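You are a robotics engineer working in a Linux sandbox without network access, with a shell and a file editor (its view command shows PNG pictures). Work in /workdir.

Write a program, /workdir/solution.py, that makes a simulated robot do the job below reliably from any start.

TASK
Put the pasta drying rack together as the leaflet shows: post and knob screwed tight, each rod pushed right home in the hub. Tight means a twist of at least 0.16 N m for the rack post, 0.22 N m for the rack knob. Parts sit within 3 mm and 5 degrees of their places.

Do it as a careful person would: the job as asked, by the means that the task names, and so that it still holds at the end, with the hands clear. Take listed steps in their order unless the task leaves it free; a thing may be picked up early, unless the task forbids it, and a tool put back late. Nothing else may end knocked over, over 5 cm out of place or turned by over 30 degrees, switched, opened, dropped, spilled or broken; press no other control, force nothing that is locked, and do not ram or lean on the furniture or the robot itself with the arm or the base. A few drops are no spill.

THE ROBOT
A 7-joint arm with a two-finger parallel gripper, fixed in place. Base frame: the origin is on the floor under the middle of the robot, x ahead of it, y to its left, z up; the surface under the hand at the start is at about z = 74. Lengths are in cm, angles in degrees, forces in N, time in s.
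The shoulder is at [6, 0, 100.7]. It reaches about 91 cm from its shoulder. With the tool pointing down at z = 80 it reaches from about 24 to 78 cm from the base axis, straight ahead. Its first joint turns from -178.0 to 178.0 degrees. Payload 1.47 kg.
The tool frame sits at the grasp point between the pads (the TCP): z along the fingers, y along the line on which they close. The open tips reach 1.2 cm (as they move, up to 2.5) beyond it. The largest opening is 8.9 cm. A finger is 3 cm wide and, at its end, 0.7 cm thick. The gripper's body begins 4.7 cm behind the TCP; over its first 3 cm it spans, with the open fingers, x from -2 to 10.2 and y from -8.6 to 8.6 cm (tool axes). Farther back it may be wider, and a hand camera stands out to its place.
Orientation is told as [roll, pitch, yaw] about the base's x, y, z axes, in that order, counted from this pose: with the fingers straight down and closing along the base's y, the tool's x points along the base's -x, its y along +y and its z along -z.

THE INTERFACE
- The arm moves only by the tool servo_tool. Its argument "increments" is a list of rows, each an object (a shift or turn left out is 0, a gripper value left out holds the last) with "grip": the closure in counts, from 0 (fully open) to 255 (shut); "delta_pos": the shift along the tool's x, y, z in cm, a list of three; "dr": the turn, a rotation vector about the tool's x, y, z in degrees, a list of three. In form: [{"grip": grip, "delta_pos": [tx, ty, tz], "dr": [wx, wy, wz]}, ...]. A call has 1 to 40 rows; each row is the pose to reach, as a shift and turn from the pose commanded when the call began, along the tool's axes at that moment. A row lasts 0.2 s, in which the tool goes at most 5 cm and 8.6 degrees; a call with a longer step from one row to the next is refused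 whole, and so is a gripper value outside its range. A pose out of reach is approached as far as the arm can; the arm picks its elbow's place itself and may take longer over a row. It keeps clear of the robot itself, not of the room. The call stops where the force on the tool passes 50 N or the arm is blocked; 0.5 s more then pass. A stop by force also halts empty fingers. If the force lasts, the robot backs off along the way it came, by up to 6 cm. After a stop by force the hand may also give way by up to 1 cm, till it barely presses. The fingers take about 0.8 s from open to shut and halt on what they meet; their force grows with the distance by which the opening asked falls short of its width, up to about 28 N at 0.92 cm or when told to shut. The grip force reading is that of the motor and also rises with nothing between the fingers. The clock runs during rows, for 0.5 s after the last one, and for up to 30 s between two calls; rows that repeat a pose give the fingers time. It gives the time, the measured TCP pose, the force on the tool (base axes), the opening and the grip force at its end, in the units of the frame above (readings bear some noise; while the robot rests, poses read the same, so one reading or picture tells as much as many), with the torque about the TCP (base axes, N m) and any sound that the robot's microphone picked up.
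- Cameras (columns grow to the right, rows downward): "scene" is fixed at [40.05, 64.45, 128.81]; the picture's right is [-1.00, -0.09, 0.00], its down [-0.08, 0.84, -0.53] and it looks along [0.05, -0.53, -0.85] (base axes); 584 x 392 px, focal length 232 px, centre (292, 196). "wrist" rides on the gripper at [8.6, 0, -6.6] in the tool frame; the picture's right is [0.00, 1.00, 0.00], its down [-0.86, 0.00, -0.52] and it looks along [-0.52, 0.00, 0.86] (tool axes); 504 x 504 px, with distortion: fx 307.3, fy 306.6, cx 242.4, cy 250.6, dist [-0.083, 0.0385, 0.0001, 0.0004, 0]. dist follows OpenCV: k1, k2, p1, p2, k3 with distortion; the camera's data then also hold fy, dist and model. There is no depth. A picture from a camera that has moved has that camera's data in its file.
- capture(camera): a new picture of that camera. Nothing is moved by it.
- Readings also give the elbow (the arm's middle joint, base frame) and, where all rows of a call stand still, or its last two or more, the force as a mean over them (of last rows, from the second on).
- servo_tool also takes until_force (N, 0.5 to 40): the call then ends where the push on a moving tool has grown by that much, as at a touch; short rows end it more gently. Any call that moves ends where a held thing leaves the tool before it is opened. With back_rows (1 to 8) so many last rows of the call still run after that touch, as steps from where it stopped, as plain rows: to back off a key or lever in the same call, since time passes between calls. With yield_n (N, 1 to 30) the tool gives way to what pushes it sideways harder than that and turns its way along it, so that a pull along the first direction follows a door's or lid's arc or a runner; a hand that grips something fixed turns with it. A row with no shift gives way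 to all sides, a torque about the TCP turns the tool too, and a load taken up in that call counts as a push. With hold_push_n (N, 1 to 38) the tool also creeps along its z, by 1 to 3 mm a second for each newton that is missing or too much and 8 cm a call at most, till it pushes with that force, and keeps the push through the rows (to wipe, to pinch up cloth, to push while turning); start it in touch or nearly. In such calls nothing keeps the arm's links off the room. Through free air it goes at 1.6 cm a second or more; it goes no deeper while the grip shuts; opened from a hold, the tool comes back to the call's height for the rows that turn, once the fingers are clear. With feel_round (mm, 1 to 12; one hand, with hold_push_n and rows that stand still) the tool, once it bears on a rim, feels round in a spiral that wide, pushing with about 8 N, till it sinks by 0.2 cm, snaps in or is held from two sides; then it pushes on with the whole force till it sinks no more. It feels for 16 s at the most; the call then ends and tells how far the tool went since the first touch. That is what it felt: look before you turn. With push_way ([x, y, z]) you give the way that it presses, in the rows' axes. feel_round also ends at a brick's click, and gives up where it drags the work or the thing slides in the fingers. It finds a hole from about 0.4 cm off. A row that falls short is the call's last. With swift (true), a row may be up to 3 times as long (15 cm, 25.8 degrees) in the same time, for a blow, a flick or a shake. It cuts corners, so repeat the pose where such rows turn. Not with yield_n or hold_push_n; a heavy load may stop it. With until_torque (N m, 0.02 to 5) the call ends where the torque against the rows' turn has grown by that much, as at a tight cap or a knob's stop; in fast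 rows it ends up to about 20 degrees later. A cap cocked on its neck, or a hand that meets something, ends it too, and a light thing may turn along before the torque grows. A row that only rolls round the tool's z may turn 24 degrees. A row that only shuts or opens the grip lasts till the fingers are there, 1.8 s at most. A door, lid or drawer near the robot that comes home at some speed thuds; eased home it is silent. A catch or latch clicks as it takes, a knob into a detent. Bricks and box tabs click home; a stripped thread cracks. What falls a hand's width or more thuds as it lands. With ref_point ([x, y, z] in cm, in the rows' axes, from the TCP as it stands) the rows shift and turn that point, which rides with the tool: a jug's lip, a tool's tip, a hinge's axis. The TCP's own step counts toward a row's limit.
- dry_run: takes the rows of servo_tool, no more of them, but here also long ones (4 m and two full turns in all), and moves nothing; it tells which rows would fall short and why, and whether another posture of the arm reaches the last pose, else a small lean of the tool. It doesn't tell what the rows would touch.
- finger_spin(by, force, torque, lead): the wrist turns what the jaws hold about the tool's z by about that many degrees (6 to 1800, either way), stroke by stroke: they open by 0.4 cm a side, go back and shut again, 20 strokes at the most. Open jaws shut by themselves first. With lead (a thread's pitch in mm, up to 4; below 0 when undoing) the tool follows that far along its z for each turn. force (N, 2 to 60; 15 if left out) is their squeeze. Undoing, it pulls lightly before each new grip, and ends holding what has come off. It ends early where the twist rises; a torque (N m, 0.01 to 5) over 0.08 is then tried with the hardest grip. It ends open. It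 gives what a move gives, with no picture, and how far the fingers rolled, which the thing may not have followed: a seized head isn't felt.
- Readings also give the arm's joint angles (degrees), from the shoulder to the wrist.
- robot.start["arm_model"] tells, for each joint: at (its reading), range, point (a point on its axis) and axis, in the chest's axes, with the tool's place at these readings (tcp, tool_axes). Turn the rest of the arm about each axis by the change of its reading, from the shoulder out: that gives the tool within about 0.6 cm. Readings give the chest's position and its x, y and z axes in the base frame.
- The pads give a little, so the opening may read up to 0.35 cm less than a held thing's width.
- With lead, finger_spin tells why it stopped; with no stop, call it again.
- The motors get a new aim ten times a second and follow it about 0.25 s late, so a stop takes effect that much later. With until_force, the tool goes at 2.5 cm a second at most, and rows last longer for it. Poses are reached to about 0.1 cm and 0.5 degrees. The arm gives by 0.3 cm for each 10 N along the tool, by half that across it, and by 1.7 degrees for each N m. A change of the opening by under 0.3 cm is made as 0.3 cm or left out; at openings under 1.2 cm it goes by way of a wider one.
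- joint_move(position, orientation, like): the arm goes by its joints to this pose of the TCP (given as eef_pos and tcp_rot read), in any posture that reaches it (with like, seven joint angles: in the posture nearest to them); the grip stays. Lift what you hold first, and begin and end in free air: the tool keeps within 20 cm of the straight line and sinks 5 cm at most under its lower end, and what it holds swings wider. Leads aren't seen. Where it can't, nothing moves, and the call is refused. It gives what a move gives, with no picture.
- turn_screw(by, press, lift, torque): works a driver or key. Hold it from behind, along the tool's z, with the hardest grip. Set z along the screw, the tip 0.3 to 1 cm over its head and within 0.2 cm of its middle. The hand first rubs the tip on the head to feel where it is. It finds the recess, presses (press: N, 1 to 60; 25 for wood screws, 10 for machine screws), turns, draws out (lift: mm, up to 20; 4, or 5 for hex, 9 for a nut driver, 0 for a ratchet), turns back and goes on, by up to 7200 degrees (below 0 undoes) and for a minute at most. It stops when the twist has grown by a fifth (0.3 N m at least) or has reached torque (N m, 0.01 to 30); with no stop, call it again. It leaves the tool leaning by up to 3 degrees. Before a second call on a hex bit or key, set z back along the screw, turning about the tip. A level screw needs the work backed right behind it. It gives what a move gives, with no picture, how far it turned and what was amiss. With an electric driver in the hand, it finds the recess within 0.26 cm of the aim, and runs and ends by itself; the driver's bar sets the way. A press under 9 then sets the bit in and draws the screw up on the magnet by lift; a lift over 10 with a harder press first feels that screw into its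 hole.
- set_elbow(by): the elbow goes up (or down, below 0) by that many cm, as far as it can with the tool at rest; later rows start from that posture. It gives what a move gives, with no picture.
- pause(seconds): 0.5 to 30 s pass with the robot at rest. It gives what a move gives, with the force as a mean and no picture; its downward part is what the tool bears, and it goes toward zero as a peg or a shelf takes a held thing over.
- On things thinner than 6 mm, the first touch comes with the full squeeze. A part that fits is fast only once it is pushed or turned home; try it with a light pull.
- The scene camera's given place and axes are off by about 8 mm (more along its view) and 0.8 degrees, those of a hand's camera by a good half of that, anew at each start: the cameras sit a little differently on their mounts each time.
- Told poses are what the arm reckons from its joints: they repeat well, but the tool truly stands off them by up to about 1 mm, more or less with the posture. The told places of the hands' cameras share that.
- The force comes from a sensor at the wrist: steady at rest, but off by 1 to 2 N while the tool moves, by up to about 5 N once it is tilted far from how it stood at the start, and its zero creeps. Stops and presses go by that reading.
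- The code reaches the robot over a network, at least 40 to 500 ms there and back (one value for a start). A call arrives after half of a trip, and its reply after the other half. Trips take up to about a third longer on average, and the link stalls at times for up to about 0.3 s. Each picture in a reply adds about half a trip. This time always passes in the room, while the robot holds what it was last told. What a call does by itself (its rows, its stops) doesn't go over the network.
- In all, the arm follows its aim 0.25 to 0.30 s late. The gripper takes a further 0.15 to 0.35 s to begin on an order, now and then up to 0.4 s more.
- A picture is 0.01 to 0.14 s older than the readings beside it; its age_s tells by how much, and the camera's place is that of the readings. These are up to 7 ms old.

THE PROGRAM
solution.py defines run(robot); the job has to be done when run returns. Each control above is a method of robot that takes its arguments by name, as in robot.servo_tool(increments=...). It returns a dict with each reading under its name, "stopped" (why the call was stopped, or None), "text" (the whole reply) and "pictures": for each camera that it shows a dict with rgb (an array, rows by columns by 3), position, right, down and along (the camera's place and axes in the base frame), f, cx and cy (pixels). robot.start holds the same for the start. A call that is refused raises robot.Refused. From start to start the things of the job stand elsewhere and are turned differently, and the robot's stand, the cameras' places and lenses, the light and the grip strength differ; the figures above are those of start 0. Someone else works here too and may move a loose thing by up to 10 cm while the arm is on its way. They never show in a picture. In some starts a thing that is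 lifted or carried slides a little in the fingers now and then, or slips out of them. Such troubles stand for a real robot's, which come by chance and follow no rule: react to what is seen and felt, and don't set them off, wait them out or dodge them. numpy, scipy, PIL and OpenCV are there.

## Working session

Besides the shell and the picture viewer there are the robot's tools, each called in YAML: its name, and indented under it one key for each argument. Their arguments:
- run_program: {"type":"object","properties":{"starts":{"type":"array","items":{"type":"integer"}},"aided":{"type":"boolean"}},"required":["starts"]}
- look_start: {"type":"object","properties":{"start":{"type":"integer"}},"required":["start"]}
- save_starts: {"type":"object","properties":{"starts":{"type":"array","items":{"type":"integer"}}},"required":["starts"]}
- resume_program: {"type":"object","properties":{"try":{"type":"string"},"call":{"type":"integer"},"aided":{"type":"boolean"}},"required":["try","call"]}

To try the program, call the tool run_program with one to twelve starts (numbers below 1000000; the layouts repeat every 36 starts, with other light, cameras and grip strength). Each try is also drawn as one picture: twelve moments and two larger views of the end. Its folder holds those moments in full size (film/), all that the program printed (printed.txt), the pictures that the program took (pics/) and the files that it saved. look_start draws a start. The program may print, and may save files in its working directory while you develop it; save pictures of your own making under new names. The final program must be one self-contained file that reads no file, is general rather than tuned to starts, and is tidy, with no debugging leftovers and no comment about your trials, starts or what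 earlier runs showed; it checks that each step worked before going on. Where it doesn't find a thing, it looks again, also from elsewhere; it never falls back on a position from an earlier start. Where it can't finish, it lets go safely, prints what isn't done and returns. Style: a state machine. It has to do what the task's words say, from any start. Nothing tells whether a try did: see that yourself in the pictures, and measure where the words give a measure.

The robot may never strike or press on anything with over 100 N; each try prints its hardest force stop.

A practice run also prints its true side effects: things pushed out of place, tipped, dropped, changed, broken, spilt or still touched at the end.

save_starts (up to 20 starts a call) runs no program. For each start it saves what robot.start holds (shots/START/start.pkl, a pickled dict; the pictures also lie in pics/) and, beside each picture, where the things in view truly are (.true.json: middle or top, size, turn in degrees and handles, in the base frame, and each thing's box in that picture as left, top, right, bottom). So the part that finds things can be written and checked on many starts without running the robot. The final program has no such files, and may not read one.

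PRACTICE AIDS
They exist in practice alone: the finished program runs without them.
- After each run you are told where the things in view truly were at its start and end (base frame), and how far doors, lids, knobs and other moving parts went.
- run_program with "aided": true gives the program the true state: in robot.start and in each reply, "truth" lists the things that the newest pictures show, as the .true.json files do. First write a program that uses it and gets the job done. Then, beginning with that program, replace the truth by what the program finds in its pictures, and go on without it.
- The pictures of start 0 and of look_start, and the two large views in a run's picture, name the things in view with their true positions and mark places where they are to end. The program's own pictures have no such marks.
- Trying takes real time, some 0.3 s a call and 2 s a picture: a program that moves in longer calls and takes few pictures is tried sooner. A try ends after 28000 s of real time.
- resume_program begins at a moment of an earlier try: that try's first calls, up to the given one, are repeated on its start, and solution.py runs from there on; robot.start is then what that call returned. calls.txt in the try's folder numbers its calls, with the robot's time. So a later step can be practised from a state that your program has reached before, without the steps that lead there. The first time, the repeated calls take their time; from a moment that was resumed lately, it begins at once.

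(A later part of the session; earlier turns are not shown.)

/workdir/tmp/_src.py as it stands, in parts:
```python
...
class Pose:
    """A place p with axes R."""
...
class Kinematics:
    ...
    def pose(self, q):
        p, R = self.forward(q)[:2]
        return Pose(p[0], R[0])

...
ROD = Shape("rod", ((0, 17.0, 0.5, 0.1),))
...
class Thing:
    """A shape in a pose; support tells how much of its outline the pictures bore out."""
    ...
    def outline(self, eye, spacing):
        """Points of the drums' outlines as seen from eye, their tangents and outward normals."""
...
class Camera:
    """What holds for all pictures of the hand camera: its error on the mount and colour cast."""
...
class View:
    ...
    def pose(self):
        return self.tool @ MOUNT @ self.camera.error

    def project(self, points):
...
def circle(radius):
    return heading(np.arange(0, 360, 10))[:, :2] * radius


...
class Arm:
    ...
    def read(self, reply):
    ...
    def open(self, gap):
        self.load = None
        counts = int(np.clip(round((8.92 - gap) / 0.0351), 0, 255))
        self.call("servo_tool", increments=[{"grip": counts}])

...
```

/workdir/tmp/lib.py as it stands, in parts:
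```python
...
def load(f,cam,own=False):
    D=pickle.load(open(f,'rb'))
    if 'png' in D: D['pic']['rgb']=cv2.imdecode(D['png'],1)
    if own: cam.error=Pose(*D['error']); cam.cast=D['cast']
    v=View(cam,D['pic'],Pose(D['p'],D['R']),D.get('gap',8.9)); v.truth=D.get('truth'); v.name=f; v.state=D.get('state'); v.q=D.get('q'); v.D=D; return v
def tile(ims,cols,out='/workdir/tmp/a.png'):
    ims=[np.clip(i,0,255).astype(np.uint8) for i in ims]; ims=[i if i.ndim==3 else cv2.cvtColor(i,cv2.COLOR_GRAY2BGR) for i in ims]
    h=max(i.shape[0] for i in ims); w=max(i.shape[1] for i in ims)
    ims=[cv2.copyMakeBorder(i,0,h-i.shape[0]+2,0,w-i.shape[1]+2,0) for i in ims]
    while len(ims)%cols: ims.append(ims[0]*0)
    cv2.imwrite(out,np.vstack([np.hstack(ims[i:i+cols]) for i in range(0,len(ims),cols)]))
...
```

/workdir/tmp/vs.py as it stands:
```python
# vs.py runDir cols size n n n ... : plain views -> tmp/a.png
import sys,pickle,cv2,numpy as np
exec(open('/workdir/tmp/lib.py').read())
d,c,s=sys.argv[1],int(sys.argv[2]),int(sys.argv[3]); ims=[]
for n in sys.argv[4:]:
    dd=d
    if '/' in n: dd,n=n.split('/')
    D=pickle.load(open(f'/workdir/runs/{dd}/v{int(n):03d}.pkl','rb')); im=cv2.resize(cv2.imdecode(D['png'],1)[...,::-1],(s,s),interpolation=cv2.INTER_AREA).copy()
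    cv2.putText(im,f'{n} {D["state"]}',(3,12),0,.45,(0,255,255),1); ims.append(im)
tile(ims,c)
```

```bash
cd /workdir && cat src/f_plan.py src/z_debug.py; ls runs/026_start23; tail -60 runs/026_start23/printed.txt
```

```text
HOVER = 7.0


def tool_axes(yaw, tilt):
    """The tool pointing down with its camera toward yaw, then tilted toward that side."""
    return rotation(UP * yaw) @ rotation([0, -tilt, 0]) @ np.diag([1.0, -1.0, -1.0])


def looking_at(target, distance, yaw, tilt):
    R = tool_axes(yaw, tilt)
    return Pose(target - R @ MOUNT(unit([0, -0.12, 1]) * distance), R)


@dataclass
class Grip:
    """A way to hold a thing: the tool's pose in the thing's frame, up to a turn about its axis."""
    pose: Pose
    width: float
    opening: float
    cost: float
    hover: float = HOVER

    def tools(self, thing):
        """The tool's poses for this grip, all round a thing."""
        frame = Pose(thing.pose.p, axes(thing.pose.z, UP + [1e-3, 0, 0]))
        turns = range(0, 360, 15)
        if abs(thing.pose.z[2]) < 0.7:
            turns = (-50, -40, -30, -20, -12, -6, 0, 6, 12, 20, 30, 40, 50)
        return [frame @ self.pose.turned(rotation(UP * (turn + 180 * (self.pose.z[0] > 1e-6))), np.zeros(3))
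                for turn in turns]


def grip_at(height, radius, lean, depth, aside=0.0, slack=1.6, cost=0.0, hover=HOVER):
    """lean is the angle from the thing's axis to the hand, above 0 with the camera toward its
    underside; the finger tips reach depth beyond the point of the axis at height."""
    R = rotation([0, lean, 0]) @ np.diag([1.0, -1.0, -1.0])
    p = UP * height + R @ [aside, 0, depth - tip_depth(2 * radius)]
    return Grip(Pose(p, R), 2 * radius, min(2 * radius + slack, WIDE_OPEN), cost, hover)


# Where the fingers may take each part: (low, high, radius, heights in the order of preference).
BANDS = {POST: [(0.2, 17.8, 1.5, (9.5, 11, 8, 12.5, 14, 6.5, 5, 15.5, 3))],
         HUB: [(2.6, 4.3, 1.92, (3.7,)), (0.2, 2.4, 4.2, (1.3,))],
         KNOB: [(1.95, 3.05, 1.7, (2.5,))],
         ROD: [(0.2, 16.8, 0.5, (8.5, 7.5, 9.5, 6.5, 5.5, 10.5, 12.5, 4, 14.5, 2))]}
# The leans, with their costs, at which a part is put on the rack.
MOUNTING_LEANS = {POST: {55: 0, 45: 0.3, 65: 0.3},
                  HUB: {0: 0, 25: 1, -25: 1, 45: 2, 55: 2.5, 65: 3},
                  KNOB: {0: 0, 25: 0.5, -25: 0.5, 45: 2, 55: 2.5},
                  ROD: {-90: 0, -100: 0.3, -80: 0.3, -115: 0.8, -65: 0.8, -125: 1.5, 65: 3}}
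ANY_LEAN = {side * lean: 0 for lean in (0, 25, 40, 55, 70, 90, 115, 130, 155, 180) for side in (1, -1)}


def grips(shape, leans):
    """The grips that hold a shape well enough, the best first."""
    thing, found = Thing(shape, Pose()), []
    for low, high, radius, heights in BANDS[shape]:
        line = np.linspace(low, high, int((high - low) * 20))[:, None] * UP
        fingers = hand_balls(2 * radius + 0.3)
        asides = (0,) if high - low > 5 else (0, -0.7, 0.7)
        for (rank, height), lean, depth, aside in product(enumerate(heights), leans, (1.15, 0.85, 0.55, 0.3), asides):
            grip = grip_at(height, radius, lean, depth, aside)
            x, _, z = grip.pose.local(line).T
            back = tip_depth(grip.width) - z
            hold = ((np.abs(x) < 1.35) & (back > 0.2) & (back < 3)).sum() / 20
            if hold >= 0.6 and (thing.distance(grip.pose(fingers[:, :3])) - fingers[:, 3]).min() > 0.1:
                tip_unseen = shape is ROD and angle_between(grip.pose.inverse().p - MOUNT.p, MOUNT.z) > 37
                cost = (leans[lean] + 0.15 * rank + 0.8 * (1.15 - depth) + 0.3 * abs(aside)
                        + max(0, min(2.0, high - low) - hold) + 2 * (radius > 4) + 2 * tip_unseen)
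                found += [grip_at(height, radius, lean, depth, aside, slack, cost + extra)
                          for slack, extra in ((1.6, 0), (0.8, 0.5))]
    return sorted(found, key=lambda grip: grip.cost)


def lift_from_table(thing):
    return UP * 5


def lift_from_rack(thing):
    """The shift from a part's place to where it waits before it is put on."""
    if thing.shape is ROD:
        return thing.pose.z * (MEETS[ROD] + 1.2) + UP * 3
    return UP * (MEETS[thing.shape] + 3)


@dataclass
class Stop:
    """Where the tool takes or leaves a thing, and the pose and posture from which it gets there."""
    cost: float
    thing: Thing = None
    tool: Pose = None
    hover: Pose = None
    posture: np.ndarray = None


class Planner:
    """Chooses grips and viewpoints; unrest makes it try others than those that seem best."""

    def __init__(self, kinematics, scene):
        self.kinematics, self.scene = kinematics, scene
        self.unrest, self.dice = 0.0, np.random.default_rng(0)

    def whim(self, count=None):
        return self.unrest * self.dice.random(count)

    def stop(self, grip, things, bodies, way=None, limit=np.inf, lift=lift_from_table, room_needed=0.12):
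        """The best stop for a grip on one of the things, given as (thing, cost).

        way(thing) is the shift by which the thing comes in; without it the open hand comes in
        along its fingers and lifts the thing.
        """
        options = [(thing, tool, cost) for thing, cost in things for tool in grip.tools(thing)
                   if tool.z[2] < -0.3 and norm(tool.p - 24.7 * tool.z - self.kinematics.shoulder) < 73]
        if not options:
            return Stop(np.inf)
        p, R = np.array([tool.p for _, tool, _ in options]), np.array([tool.R for _, tool, _ in options])
        back = -grip.hover * R[:, :, 2]
        aside = np.array([(way or lift)(thing) for thing, _, _ in options])
        wide, narrow = hand_balls(grip.opening), hand_balls(grip.width)
        room = np.full(len(options), np.inf)
        for balls, shift in ((narrow, 0), (wide, 0), (wide, 0.3 * back), (wide, back), (narrow, 0.4 * aside), (narrow, aside)):
            some = room > room_needed
            if some.any():
                points = (p + shift)[some, None] + balls[:, :3] @ R[some].transpose(0, 2, 1)
                room[some] = np.minimum(room[some], clearance(points, balls[:, 3], bodies))
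        costs = (np.array([cost for _, _, cost in options]) + 2.0 * np.maximum(0, 0.5 - room)
                 + 2.0 * np.abs(R[:, 2, 1]) + 0.5 * (1 + R[:, 2, 2]) + 12 * np.maximum(0, R[:, 2, 2] + 0.5)
                 + self.whim(len(options)))
        chosen = [k for k in np.argsort(costs) if room[k] > room_needed and costs[k] < limit][:60]
        if not chosen:
            return Stop(np.inf)
        tools = [options[k][1] for k in chosen]
        q, strain = self.kinematics.postures(tools)
        ends = [[tool.shifted(shift[k]) for tool, k in zip(tools, chosen)] for shift in (back, aside)]
        solved = [self.kinematics.inverse(poses, q) for poses in ends]
        for other, other_strain in solved:
            strain = np.maximum(strain, np.where(np.abs(other - q).max(1) < 50, other_strain, np.inf))
        points, radii = self.kinematics.balls(q, wide[:0])
        total = costs[chosen] + np.where(clearance(points, radii, bodies) > 1, strain, np.inf)
        k, end = np.argmin(total), int(way is not None)
        return Stop(total[k], options[chosen[k]][0], tools[k], ends[end][k], solved[end][0][k])

    def move(self, thing, leans, places, way):
        """The best (grip, pick, place) that takes a loose thing to one of the places, if any."""
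        bodies = self.scene.bodies(but=thing)
        either = [(thing, 0)] + [(thing.flipped(), 0)] * (thing.shape is ROD)
        best, limit = None, 20.0
        for grip in grips(thing.shape, leans):
            if grip.cost > limit - 1.0:
                break
            grip.cost += self.whim()
            pick = self.stop(grip, either, bodies, None, limit - grip.cost)
            if grip.cost + pick.cost < limit:
                place = self.stop(grip, places, bodies, way, limit - grip.cost - pick.cost)
                if grip.cost + pick.cost + place.cost < limit:
                    best, limit = (grip, pick, place), grip.cost + pick.cost + place.cost
        return best

    def next_move(self, thing, home):
        """The move that brings a part a step nearer its home, and whether it takes it right there.

        A hub or knob that lies on its side is first stood upright, and one that stands upside down
        is first laid on its side. What can't be mounted from where it lies is laid on the bare table.
        """
        if thing.shape in (POST, ROD):
            aims = ["home", "side"]
        elif thing.pose.z[2] > 0.7:
            aims = ["home", "upright", "side"]
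        else:
            aims = ["upright", "home", "side"] if thing.pose.z[2] > -0.5 else ["side"]
        for aim in aims:
            if aim == "home":
                plan = self.move(thing, MOUNTING_LEANS[thing.shape], [(home, 0)], lift_from_rack)
            else:
                plan = self.move(thing, ANY_LEAN, self.rests(thing, aim == "upright"), lift_from_table)
            if plan:
                return plan, aim == "home"
        return None, False

    def rests(self, thing, upright):
        """Places on the bare table for a thing, as (thing, cost)."""
        over, bodies = self.scene.overview, self.scene.bodies(but=thing)
        spots = (over.points * [1, 1, 0] + UP * (TABLE + 1))[::8, ::8][over.room(over.bare())[::8, ::8] > 4]
        reach = norm((spots - self.kinematics.shoulder)[:, :2])
        room = np.min([body.distance(spots) for body in bodies], axis=0)
        merit = np.minimum(room, 14) - 0.5 * np.maximum(0, np.abs(reach - 48) - 8) - 0.04 * norm(spots - thing.middle)
        places = []
        for _ in range(min(3, len(spots))):
            spot = spots[np.argmax(merit)]
            inward = bearing(self.kinematics.shoulder - spot)
            for turn in [0] if upright else range(-120, 121, 30):
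                place = Thing.around(thing.shape, spot, UP if upright else heading(inward + turn))
                place = place.resting(TABLE + 1.5 * (thing.shape is ROD))
                balls = place.balls()
                if (all(over.table_room[over.cell(ball)] > 3 for ball in balls)
                        and clearance(balls[:, :3] + UP * 2, balls[:, 3], bodies) > 1.5):
                    places.append((place, abs(abs(turn) - 60) / 60 + 0.1 * (14 - merit.max())))
            merit = np.where(norm(spots - spot) > 12, merit, -99)
        return places

    def vantages(self, target, distance, slant, count, bodies):
        """Tool poses, with postures, that show a point from sides as different as can be."""
        outward = bearing(target - self.kinematics.shoulder)
        poses = [looking_at(target, distance, outward + yaw, tilt)
                 for yaw in range(-140, 141, 20) for tilt in (-20, -5, 10, 25, 45, 60)]
        q, strain = self.kinematics.postures(poses)
        room = clearance(*self.kinematics.balls(q, hand_balls(WIDE_OPEN)), bodies)
        eyes = np.array([pose(MOUNT.p) for pose in poses])
        rays = unit(eyes - target)
        sight = target + rays[:, None] * np.linspace(5, distance, 20)[:, None]
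        blocked = clearance(sight, 0, [body for body in bodies if body.distance(target) > 0.5]) < 1.5
        cost = strain + 3 * blocked + ((np.degrees(np.arccos(rays[:, 2])) - slant) / 15) ** 2
        cost = np.where(room > 3, cost + self.whim(len(poses)), np.inf)
        sides = np.hstack([rays, 0.3 * np.array([pose.x for pose in poses])])
        chosen = []
        for _ in range(count):
            crowd = sum(4 * np.exp(-(norm(sides - sides[k]) / 0.6) ** 2) for k in chosen)
            if np.isfinite(cost.min()):
                chosen.append(int(np.argmin(cost + crowd)))
                cost[chosen[-1]] = np.inf
        return [(poses[k], q[k]) for k in sorted(chosen)]


# ---- practice wrapper
import pickle as _pk, time as _tm, traceback as _tb
np.set_printoptions(precision=2, suppress=True, linewidth=200)
_D = dict(n=0, calls=0, truth=None, fits=[], t=0, depth=0, state='')
_NAME = {'post': 'rack post', 'hub': 'rack hub', 'knob': 'rack knob', 'rod': 'drying rod', 'foot': 'marble foot'}
class _Robot:
    def __init__(s, r): s._r = r; s.start = r.start; s.Refused = r.Refused
    def __getattr__(s, k):
        def f(**a):
            try: o = getattr(s._r, k)(**a)
            except s.Refused as e: print('    REFUSED', k, np.round(a.get('like', 0)), str(e)[:80]); raise
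            _D['calls'] += 1
            if k == 'joint_move': print('      jm', np.round(o['joint angles']).astype(int), np.round(o['eef_pos']))
            if 'time_s' in o: _D['t'] = o['time_s']
            if k == 'capture': _D['truth'] = o.get('truth')
            elif k == 'finger_spin': print('    spin', a['torque'], o['stopped'], o.get('fingers rolled'), o.get('strokes'), 'gap', o['finger_gap'], o['eef_pos'], np.round(o['joint angles']).astype(int), [l for l in o['text'].split('\n') if ':' not in l or 'sound' in l][:3])
            else:
                odd = [l for l in o['text'].split('\n') if not l.startswith(('time_s', 'eef_pos', 'tcp_rot', 'contact_force', 'wrist_torque', 'finger_', 'joint', 'elbow', 'chest', 'truth', 'mean force')) and l.strip()]
                if odd: print('    #%d' % _D['calls'], o['eef_pos'], 'F', o['contact_force'], 'gap', o['finger_gap'], str(odd).replace('the force on the tool changed by as much as was asked', 'touch').split('; the commanded')[0][:200], [l for l in odd if 'sound' in l or 'heard' in l] or '')
                if k == 'joint_move' and np.abs(np.array(o['joint angles']) - a['like']).max() > 25: print('    posture', np.round(a['like']), '->', o['joint angles'])
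            return o
        return f
_look = Arm.look
def look(s):
    v = _look(s); _D['n'] += 1; v.n = _D['n']; v.truth = _D['truth']
    _pk.dump(dict(pic={k: x for k, x in v.lens.items() if k != 'rgb'}, png=cv2.imencode('.png', v.lens['rgb'])[1], p=s.pose.p, R=s.pose.R, q=s.q, gap=s.gap, truth=v.truth, state=_D['state'],
                  error=(s.camera.error.p, s.camera.error.R), cast=s.camera.cast.copy()), open('v%03d.pkl' % v.n, 'wb'))
    return v
Arm.look = look
def _say(tag, t, views):
    c = [x for v in views for x in v.truth or [] if x['name'] == _NAME.get(t.shape.name)]
    e = ''
    if c:
        c = min(c, key=lambda x: norm(t.middle - x['centre'])); e = 'err %s tilt %d' % (t.middle - c['centre'], c['tilt']) + (' yaw %d' % c['yaw'] if t.shape in (HUB, ROD) else '')
    print('    %s %s v%d s%.2f %s tilt %.1f az %.1f %s' % (tag, t.shape.name, views[-1].n, t.support, t.middle, angle_between(t.pose.z, UP), bearing(t.pose.z), e))
def _pack(b):
    if isinstance(b, Thing): return (b.shape.name, b.pose.p, b.pose.R)
    if isinstance(b, Leaflet): return ('leaflet', b.pose.p, b.pose.R)
def _wrap(name):
    f = globals()[name]
    def g(thing, views, *a, **k):
        _D['depth'] += 1
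        try: t = f(thing, views, *a, **k)
        finally: _D['depth'] -= 1
        if not _D['depth'] and views:
            if thing.shape is not CUP: _say(name, t, views)
            _D['fits'].append((name, _D['state'], [v.n for v in views], _pack(thing), _pack(t), t.support))
        return t
    globals()[name] = g
for _n in ('fit', 'track', 'identify'): _wrap(_n)
_hb = hole_bearing
def hole_bearing(hub, views, bodies):
    r = _hb(hub, views, bodies); print('    holes', r, [x['yaw'] % 60 for x in views[0].truth or [] if x['name'] == 'rack hub']); return r
_sw = Arm.swing_to
def swing_to(s, pose, q):
    r = _sw(s, pose, q)
    if not q[5] > 5: print('      sv', q.round().astype(int), '->', s.q.round().astype(int), s.pose.p.round(), 'gap %.1f %.1f' % s.pose.gap_to(pose))
    return r
Arm.swing_to = swing_to
_tr = Arm.travel
def travel(s, pose, q, bodies):
    try: return _tr(s, pose, q, bodies)
    except NoWay as e:
        print('    NOWAY', e, s.q.round().astype(int), np.round(q).astype(int))
        _pk.dump(dict(q0=s.q, q=q, carried=s.carried(), bodies=[_pack(b) or ('box', b.pose.p, b.pose.R, b.half) for b in bodies]), open('noway%d.pkl' % _D['calls'], 'wb')); raise
Arm.travel = travel
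_push = Job.push_in
def push_in(s, place):
    r = _push(s, place); print('    pushed %s short %.2f' % (place.shape.name, r)); return r
Job.push_in = push_in
_cl = Job.check_load
def check_load(s, view):
    a = s.arm.load; _cl(s, view); b = s.arm.load
    print('      load moved', b.pose.p - a.pose.p, '%.1f deg' % angle_between(a.pose.z, b.pose.z))
Job.check_load = check_load
_step = Job.step
def step(s, state):
    _D['state'] = state.name
    print('%s call %d t=%.0f cpu=%.0f' % (state.name, _D['calls'], _D['t'], _tm.process_time()))
    r = _step(s, state)
    if state is State.CALIBRATE: print('    camera', s.arm.camera.error.p, rotation_vector(s.arm.camera.error.R))
    if r is State.PICK:
        g, a, b = s.plan
        print('    plan', 'mount' if s.mounting else 'aside', 'grip', g.pose.p, 'lean %.0f' % np.degrees(np.arctan2(-g.pose.z[0], -g.pose.z[2])), 'open %.1f cost %.1f %.1f %.1f' % (g.opening, g.cost, a.cost, b.cost), a.posture.round().astype(int), b.posture.round().astype(int))
    if _STOP(s, state, r): return State.END
    return r
Job.step = step
_STOP = lambda job, state, nxt: False
def run(robot):
    job = Job(_Robot(robot))
    try: job.run()
    except Exception: print(_tb.format_exc())
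    _pk.dump(_D['fits'], open('fits.pkl', 'wb'))
    print(' ' * 3000 + '\nEND setbacks %d stack %d rods %d t=%.0f cpu=%.0f' % (job.setbacks, len(job.scene.stack), len(job.scene.filled), _D['t'], _tm.process_time()))
calls.txt
film
film.png
fits.pkl
pics
printed.txt
solution.py
v001.pkl
v002.pkl
v003.pkl
v004.pkl
v005.pkl
v006.pkl
v007.pkl
v008.pkl
v009.pkl
v010.pkl
v011.pkl
v012.pkl
v013.pkl
v014.pkl
v015.pkl
v016.pkl
v017.pkl
v018.pkl
v019.pkl
v020.pkl
v021.pkl
v022.pkl
v023.pkl
v024.pkl
v025.pkl
v026.pkl
v027.pkl
v028.pkl
v029.pkl
v030.pkl
v031.pkl
v032.pkl
v033.pkl
v034.pkl
v035.pkl
v036.pkl
v037.pkl
v038.pkl
v039.pkl
v040.pkl
v041.pkl
v042.pkl
v043.pkl
v044.pkl
v045.pkl
v046.pkl
v047.pkl
v048.pkl
v049.pkl
v050.pkl
v051.pkl
v052.pkl
v053.pkl
v054.pkl
v055.pkl
v056.pkl
v057.pkl
v058.pkl
v059.pkl
v060.pkl
v061.pkl
v062.pkl
v063.pkl
v064.pkl
v065.pkl
v066.pkl
v067.pkl
v068.pkl
v069.pkl
v070.pkl
v071.pkl
v072.pkl
v073.pkl
v074.pkl
v075.pkl
v076.pkl
v077.pkl
v078.pkl
v079.pkl
v080.pkl
v081.pkl
v082.pkl
v083.pkl
v084.pkl
v085.pkl
v086.pkl
v087.pkl
v088.pkl
v089.pkl
v090.pkl
v091.pkl
v092.pkl
v093.pkl
v094.pkl
v095.pkl
v096.pkl
v097.pkl
v098.pkl
v099.pkl
v100.pkl
v101.pkl
v102.pkl
v103.pkl
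v104.pkl
v105.pkl
v106.pkl
v107.pkl
v108.pkl
v109.pkl
v110.pkl
v111.pkl
v112.pkl
v113.pkl
v114.pkl
v115.pkl
v116.pkl
v117.pkl
v118.pkl
v119.pkl
v120.pkl
v121.pkl
v122.pkl
v123.pkl
v124.pkl
v125.pkl
v126.pkl
v127.pkl
v128.pkl
v129.pkl
v130.pkl
v131.pkl
v132.pkl
v133.pkl
v134.pkl
v135.pkl
v136.pkl
v137.pkl
v138.pkl
v139.pkl
v140.pkl
v141.pkl
v142.pkl
v143.pkl
v144.pkl
v145.pkl
v146.pkl
v147.pkl
v148.pkl
v149.pkl
v150.pkl
v151.pkl
v152.pkl
v153.pkl
v154.pkl
v155.pkl
v156.pkl
v157.pkl
v158.pkl
      jm [ 11   2   0 102  -2  78 -74] [ 54.   8. 105.]
    #483 [53.63, 8.23, 97.92] F [1.1, 1.4, 0.7] gap 0.95 ["stopped in row 4: touch 
INSPECT call 485 t=1074 cpu=80
      jm [-22  17  -2  64  18 109  63] [ 54. -13. 116.]
      jm [ 15  17   5  64 -19 110 -62] [ 55.   8. 116.]
      jm [  18  -24    0  113  -18   81 -119] [ 45.   5. 116.]
    track rod v146 s0.73 [61.78  2.08 96.51] tilt 92.6 az 25.4 err [-0.02 -0.12 -0.09] tilt 92 yaw 125
    fit rod v146 s0.75 [61.71  2.09 96.61] tilt 92.1 az 25.8 err [-0.09 -0.11  0.01] tilt 92 yaw 125
    track rod v146 s0.91 [53.66  8.22 96.46] tilt 92.4 az 84.9 err [ 0.06  0.42 -0.14] tilt 92 yaw 167
    fit rod v146 s0.84 [53.65  8.21 96.58] tilt 92.1 az 84.9 err [ 0.05  0.41 -0.02] tilt 92 yaw 167
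PUSH_HOME call 492 t=1085 cpu=81
      jm [ 13   2  -2 102  -2  78 -73] [ 54.   8. 105.]
    #497 [53.64, 8.26, 97.94] F [1.0, 1.2, 0.5] gap 0.95 ["stopped in row 5: touch 
INSPECT call 499 t=1103 cpu=83
      jm [-23  17  -2  64  19 109  63] [ 54. -13. 116.]
      jm [ 17  17   3  64 -19 110 -63] [ 55.   8. 116.]
      jm [  17  -24    1  113  -17   81 -119] [ 45.   5. 116.]
    track rod v149 s0.81 [61.74  2.09 96.55] tilt 92.6 az 25.4 err [-0.06 -0.11 -0.05] tilt 92 yaw 125
    fit rod v149 s0.76 [61.71  2.11 96.61] tilt 92.1 az 25.7 err [-0.09 -0.09  0.01] tilt 92 yaw 125
    track rod v149 s0.92 [53.66  8.25 96.49] tilt 92.3 az 84.9 err [ 0.06  0.45 -0.11] tilt 92 yaw 167
    fit rod v149 s0.88 [53.65  8.23 96.58] tilt 92.1 az 85.0 err [ 0.05  0.43 -0.02] tilt 92 yaw 167
PUSH_HOME call 506 t=1114 cpu=84
      jm [ 11   2   0 101  -2  78 -73] [ 54.   9. 105.]
    #511 [53.64, 8.32, 97.99] F [0.6, 1.3, 0.3] gap 0.95 ["stopped in row 4: touch 
INSPECT call 513 t=1131 cpu=86
      jm [-24  17  -1  64  18 109  63] [ 54. -13. 116.]
      jm [ 18  17   1  64 -18 109 -63] [ 55.   8. 116.]
      jm [  18  -24    0  113  -18   81 -119] [ 45.   5. 116.]
    track rod v152 s0.68 [61.8   2.09 96.52] tilt 92.4 az 25.6 err [ 0.   -0.11 -0.08] tilt 92 yaw 125
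    fit rod v152 s0.78 [61.74  2.1  96.61] tilt 92.1 az 25.8 err [-0.06 -0.1   0.01] tilt 92 yaw 125
    track rod v152 s0.89 [53.67  8.23 96.57] tilt 92.3 az 85.1 err [ 0.07  0.43 -0.03] tilt 92 yaw 167
    fit rod v152 s0.90 [53.67  8.23 96.59] tilt 92.1 az 85.1 err [ 0.07  0.43 -0.01] tilt 92 yaw 167
PUSH_HOME call 520 t=1142 cpu=87
      jm [ 12   1  -1 102  -2  78 -74] [ 54.   9. 105.]
    #525 [53.65, 8.29, 97.98] F [0.9, 1.7, 0.4] gap 0.95 ["stopped in row 4: touch 
INSPECT call 527 t=1160 cpu=89
      jm [-20  17  -5  64  20 110  62] [ 54. -13. 116.]
      jm [ 15  16   5  64 -19 109 -62] [ 55.   8. 116.]
      jm [  18  -24    0  113  -18   81 -119] [ 45.   5. 116.]
    track rod v155 s0.78 [61.75  2.07 96.53] tilt 92.3 az 25.6 err [-0.05 -0.13 -0.07] tilt 92 yaw 125
    fit rod v155 s0.81 [61.7   2.09 96.61] tilt 92.1 az 25.7 err [-0.1  -0.11  0.01] tilt 92 yaw 125
    track rod v155 s0.85 [53.59  8.2  96.55] tilt 92.3 az 85.4 err [-0.01  0.4  -0.05] tilt 92 yaw 167
    fit rod v155 s0.85 [53.59  8.19 96.59] tilt 92.1 az 85.4 err [-0.01  0.39 -0.01] tilt 92 yaw 167
PUSH_HOME call 534 t=1171 cpu=90
      jm [ 12   1  -1 102  -2  77 -74] [ 54.   8. 105.]
    #539 [53.58, 8.21, 97.97] F [1.0, 1.8, 0.4] gap 0.95 ["stopped in row 5: touch 
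INSPECT call 541 t=1189 cpu=92
      jm [-23  17  -2  63  19 110  63] [ 54. -13. 116.]
      jm [ 18  17   2  64 -18 109 -63] [ 55.   8. 116.]
      jm [  18  -24    0  113  -18   81 -118] [ 45.   5. 116.]
    track rod v158 s0.77 [61.88  2.07 96.49] tilt 92.6 az 25.5 err [ 0.08 -0.13 -0.11] tilt 92 yaw 125
    fit rod v158 s0.73 [61.77  2.1  96.61] tilt 92.1 az 25.8 err [-0.03 -0.1   0.01] tilt 92 yaw 125
    track rod v158 s0.91 [53.65  8.27 96.47] tilt 92.4 az 85.1 err [ 0.05  0.47 -0.13] tilt 92 yaw 167
PUSH_HOME call 548 t=1200 cpu=93
      jm [ 12   2  -1 102  -2  78 -74] [ 54.   9. 105.]
    #553 [53.61, 8.32, 97.8] F [1.0, 1.1, 0.5] gap 0.95 ["stopped in row 4: touch 
GIVE_UP call 555 t=1218 cpu=96
Not done: 0 rods aren't in the hub
                                                                                                                                                                                                                                                                                                                                                                                                                                                                                                                                                                                                                                                                                                                                                                                                                                                                                                                                                                                                                                                                                                                                                                                                                                                                                                                                                                                                                                                                                                                                                                                                                                                                                                                 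                                                                                                                                                                                                                                                                                                                                                                                                                                                                                                                                                                                                                                                                                                                                                                                                                                                                                                                                                                                                                                                                                                                                                                                                                                                                                                                                                                                                       
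END setbacks 12 stack 3 rods 6 t=1221 cpu=96
```

```bash
cd /workdir && cat tmp/ov.py | head -60; cat tmp/lib.py; grep -n "INSPECT" -A12 runs/026_start23/printed.txt | sed -n 1,30p | cut -c1-200
```

```text
# ov.py run cols size view[:shape] ... : overlay of recorded fits on views, cropped round the thing
exec(open('/workdir/tmp/lib.py').read())
SH={s.name:s for s in (FOOT,POST,HUB,KNOB,ROD,CUP)}
def draw(v,t,size,whole=False,dots=True):
    P=v.project(t.outline(v.pose.p,.15)[0]); c=(P.min(0)+P.max(0))/2; h=min(252,(P.max(0)-P.min(0)).max()/2*1.25+8)
    if whole: c=np.array([252,252.]); h=252
    k=size/2/h; M=np.array([[k,0,size/2-k*c[0]],[0,k,size/2-k*c[1]]])
    im=cv2.warpAffine(v.rgb[...,::-1].copy(),M,(size,size),flags=cv2.INTER_CUBIC)
    if dots:
        for p in P*k+M[:,2]: cv2.circle(im,(int(round(p[0])),int(round(p[1]))),1 if size>450 else 0,(0,255,0),-1)
    return im
if __name__=='__main__':
    run=sys.argv[1]; cols=int(sys.argv[2]); size=int(sys.argv[3]); F=pickle.load(open(f'runs/{run}/fits.pkl','rb')); ims=[]
    for a in sys.argv[4:]:
        n,*r=a.split(':'); v=load(f'runs/{run}/v{int(n):03d}.pkl',Camera(),True)
        fs=[f for f in F if int(n) in f[2] and (f[4][0]==r[0] if r and r[0] else f[4][0]!='foot')]
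        if not fs: ims.append(cv2.resize(v.rgb[...,::-1],(size,size))); continue
        f=fs[-1]; im=draw(v,Thing(SH[f[4][0]],Pose(*f[4][1:])),size,'w' in r[1:],'n' not in r[1:]); cv2.putText(im,f'{n} {f[1]} {f[5]:.2f}',(4,14),0,.5,(255,255,255)); ims.append(im)
    tile(ims,cols)
import pickle,glob,sys,os,time
_src=''.join(open(f).read() for f in sorted(glob.glob('/workdir/src/[a-h]_*.py')))
exec(compile(_src,'SRC','exec'))
open('/workdir/tmp/_src.py','w').write(_src)
np.set_printoptions(precision=2,suppress=True,linewidth=200)
def load(f,cam,own=False):
    D=pickle.load(open(f,'rb'))
    if 'png' in D: D['pic']['rgb']=cv2.imdecode(D['png'],1)
    if own: cam.error=Pose(*D['error']); cam.cast=D['cast']
    v=View(cam,D['pic'],Pose(D['p'],D['R']),D.get('gap',8.9)); v.truth=D.get('truth'); v.name=f; v.state=D.get('state'); v.q=D.get('q'); v.D=D; return v
def tile(ims,cols,out='/workdir/tmp/a.png'):
    ims=[np.clip(i,0,255).astype(np.uint8) for i in ims]; ims=[i if i.ndim==3 else cv2.cvtColor(i,cv2.COLOR_GRAY2BGR) for i in ims]
    h=max(i.shape[0] for i in ims); w=max(i.shape[1] for i in ims)
    ims=[cv2.copyMakeBorder(i,0,h-i.shape[0]+2,0,w-i.shape[1]+2,0) for i in ims]
    while len(ims)%cols: ims.append(ims[0]*0)
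    cv2.imwrite(out,np.vstack([np.hstack(ims[i:i+cols]) for i in range(0,len(ims),cols)]))
def true(v,name):
    return [x for x in v.truth or [] if name in x['name']]
455:INSPECT call 429 t=957 cpu=68
456-      jm [-20  17  -5  64  19 109  62] [ 54. -13. 116.]
457-      jm [ 17  17   2  64 -19 109 -63] [ 55.   8. 116.]
458-      jm [  17  -24    0  113  -17   81 -118] [ 45.   5. 116.]
459-    track rod v134 s0.72 [61.8   2.02 96.5 ] tilt 92.4 az 25.2 err [-0.   -0.18 -0.1 ] tilt 92 yaw 125
460-    fit rod v134 s0.76 [61.72  2.03 96.61] tilt 92.1 az 25.5 err [-0.08 -0.17  0.01] tilt 92 yaw 125
461-    track rod v134 s0.89 [53.7   8.22 96.54] tilt 92.3 az 85.0 err [-0.    0.42 -0.06] tilt 92 yaw 167
462-    fit rod v134 s0.88 [53.7   8.21 96.59] tilt 92.1 az 85.0 err [-0.    0.41 -0.01] tilt 92 yaw 167
463-PUSH_HOME call 436 t=970 cpu=69
464-      jm [ 11   2   0 101  -2  78 -73] [ 54.   8. 105.]
465-    #441 [53.65, 8.26, 97.94] F [0.9, 0.8, 0.5] gap 0.95 ["stopped in row 5: touch 
466:INSPECT call 443 t=987 cpu=71
467-      jm [-21  17  -5  64  20 109  62] [ 54. -13. 116.]
468-      jm [ 18  17   1  64 -18 109 -63] [ 55.   8. 116.]
469-      jm [  18  -24    0  113  -18   81 -118] [ 45.   5. 116.]
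470-    track rod v137 s0.73 [61.81  2.04 96.5 ] tilt 92.4 az 25.3 err [ 0.01 -0.16 -0.1 ] tilt 92 yaw 125
471-    fit rod v137 s0.76 [61.74  2.05 96.61] tilt 92.1 az 25.5 err [-0.06 -0.15  0.01] tilt 92 yaw 125
472-    track rod v137 s0.91 [53.7   8.25 96.53] tilt 92.4 az 85.0 err [ 0.    0.45 -0.07] tilt 92 yaw 167
473-    fit rod v137 s0.90 [53.69  8.24 96.58] tilt 92.1 az 85.0 err [-0.01  0.44 -0.02] tilt 92 yaw 167
474-PUSH_HOME call 450 t=999 cpu=72
475-      jm [ 13   2  -2 101  -2  78 -73] [ 54.   9. 105.]
476-    #455 [53.66, 8.31, 97.91] F [0.8, 1.0, 0.4] gap 0.95 ["stopped in row 4: touch 
477:INSPECT call 457 t=1016 cpu=74
478-      jm [-22  17  -2  64  18 109  63] [ 54. -13. 116.]
479-      jm [ 17  17   2  64 -18 109 -63] [ 55.   8. 116.]
480-      jm [  17  -24    0  113  -18   81 -119] [ 45.   5. 116.]
481-    track rod v140 s0.76 [61.82  2.04 96.51] tilt 92.6 az 25.1 err [ 0.02 -0.16 -0.09] tilt 92 yaw 125
482-    fit rod v140 s0.78 [61.75  2.06 96.6 ] tilt 92.1 az 25.5 err [-0.05 -0.14  0.  ] tilt 92 yaw 125
483-    track rod v140 s0.90 [53.68  8.23 96.48] tilt 92.4 az 85.0 err [ 0.08  0.43 -0.12] tilt 92 yaw 167
484-    fit rod v140 s0.89 [53.67  8.21 96.58] tilt 92.1 az 85.0 err [ 0.07  0.41 -0.02] tilt 92 yaw 167
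```

```bash
cd /workdir && python3 tmp/vs.py runs/026_start23 3 504 144 145 146 && echo ok
```

```text
Traceback (most recent call last):
  File "/workdir/tmp/vs.py", line 8, in <module>
    D=pickle.load(open(f'/workdir/runs/{dd}/v{int(n):03d}.pkl','rb')); im=cv2.resize(cv2.imdecode(D['png'],1)[...,::-1],(s,s),interpolation=cv2.INTER_AREA).copy()
                  ~~~~^^^^^^^^^^^^^^^^^^^^^^^^^^^^^^^^^^^^^^^^^^^^^^
FileNotFoundError: [Errno 2] No such file or directory: '/workdir/runs/runs/026_start23/v144.pkl'
```

View /workdir/tmp/a.png

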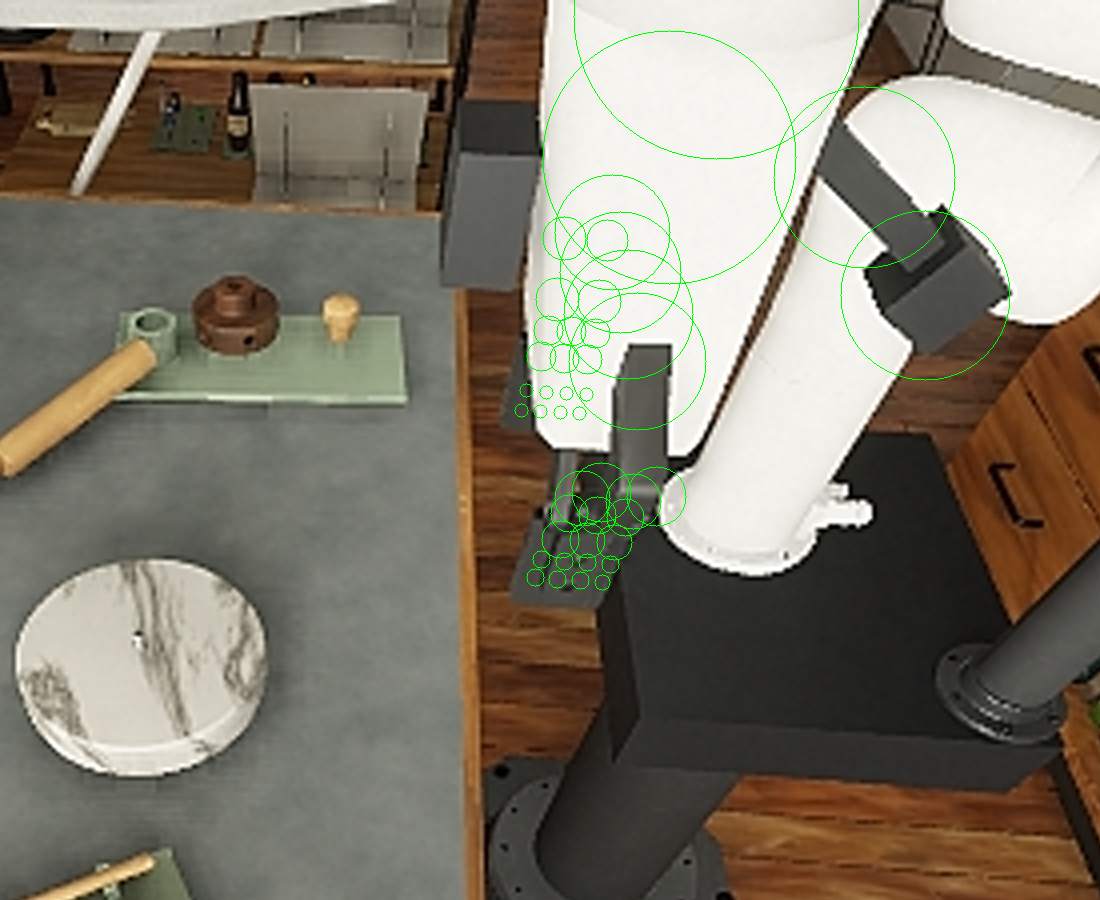

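```bash
cd /workdir && cat > tmp/t1.py <<'E'
exec(open('/workdir/tmp/lib.py').read())
run='026_start23'
F=pickle.load(open(f'runs/{run}/fits.pkl','rb'))
ims=[]
for n in (144,145,146):
    v=load(f'runs/{run}/v{n:03d}.pkl',Camera(),True)
    im=v.rgb[...,::-1].copy()
    f=[f for f in F if n in f[2]][-1]
    t=Thing(ROD,Pose(*f[4][1:]))
    P=v.project(t.outline(v.pose.p,.15)[0])
    im=cv2.resize(im,None,fx=1.2,fy=1.2)
    for p in P*1.2: cv2.circle(im,(int(p[0]),int(p[1])),0,(0,255,0),-1)
    ims.append(im)
    print([ (x['name'],x['centre']) for x in v.truth if 'rod' in x['name'] or 'hub' in x['name']])
tile(ims,3)
E
python3 tmp/t1.py
```

```text
[('rack hub', [52.8, -2.1, 97.8]), ('drying rod', [44.6, 3.5, 96.6]), ('drying rod', [61.0, -7.7, 96.6]), ('drying rod', [43.8, -6.1, 96.6]), ('drying rod', [61.8, 2.2, 96.6]), ('drying rod', [52.1, -12.0, 96.6]), ('drying rod', [53.6, 7.8, 96.6])]
[('rack hub', [52.8, -2.1, 97.8]), ('drying rod', [44.6, 3.5, 96.6]), ('drying rod', [61.0, -7.7, 96.6]), ('drying rod', [43.8, -6.1, 96.6]), ('drying rod', [61.8, 2.2, 96.6]), ('drying rod', [52.1, -12.0, 96.6]), ('drying rod', [53.6, 7.8, 96.6])]
[('rack hub', [52.8, -2.1, 97.8]), ('drying rod', [44.6, 3.5, 96.6]), ('drying rod', [61.0, -7.7, 96.6]), ('drying rod', [43.8, -6.1, 96.6]), ('drying rod', [61.8, 2.2, 96.6]), ('drying rod', [52.1, -12.0, 96.6]), ('drying rod', [53.6, 7.8, 96.6])]
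```

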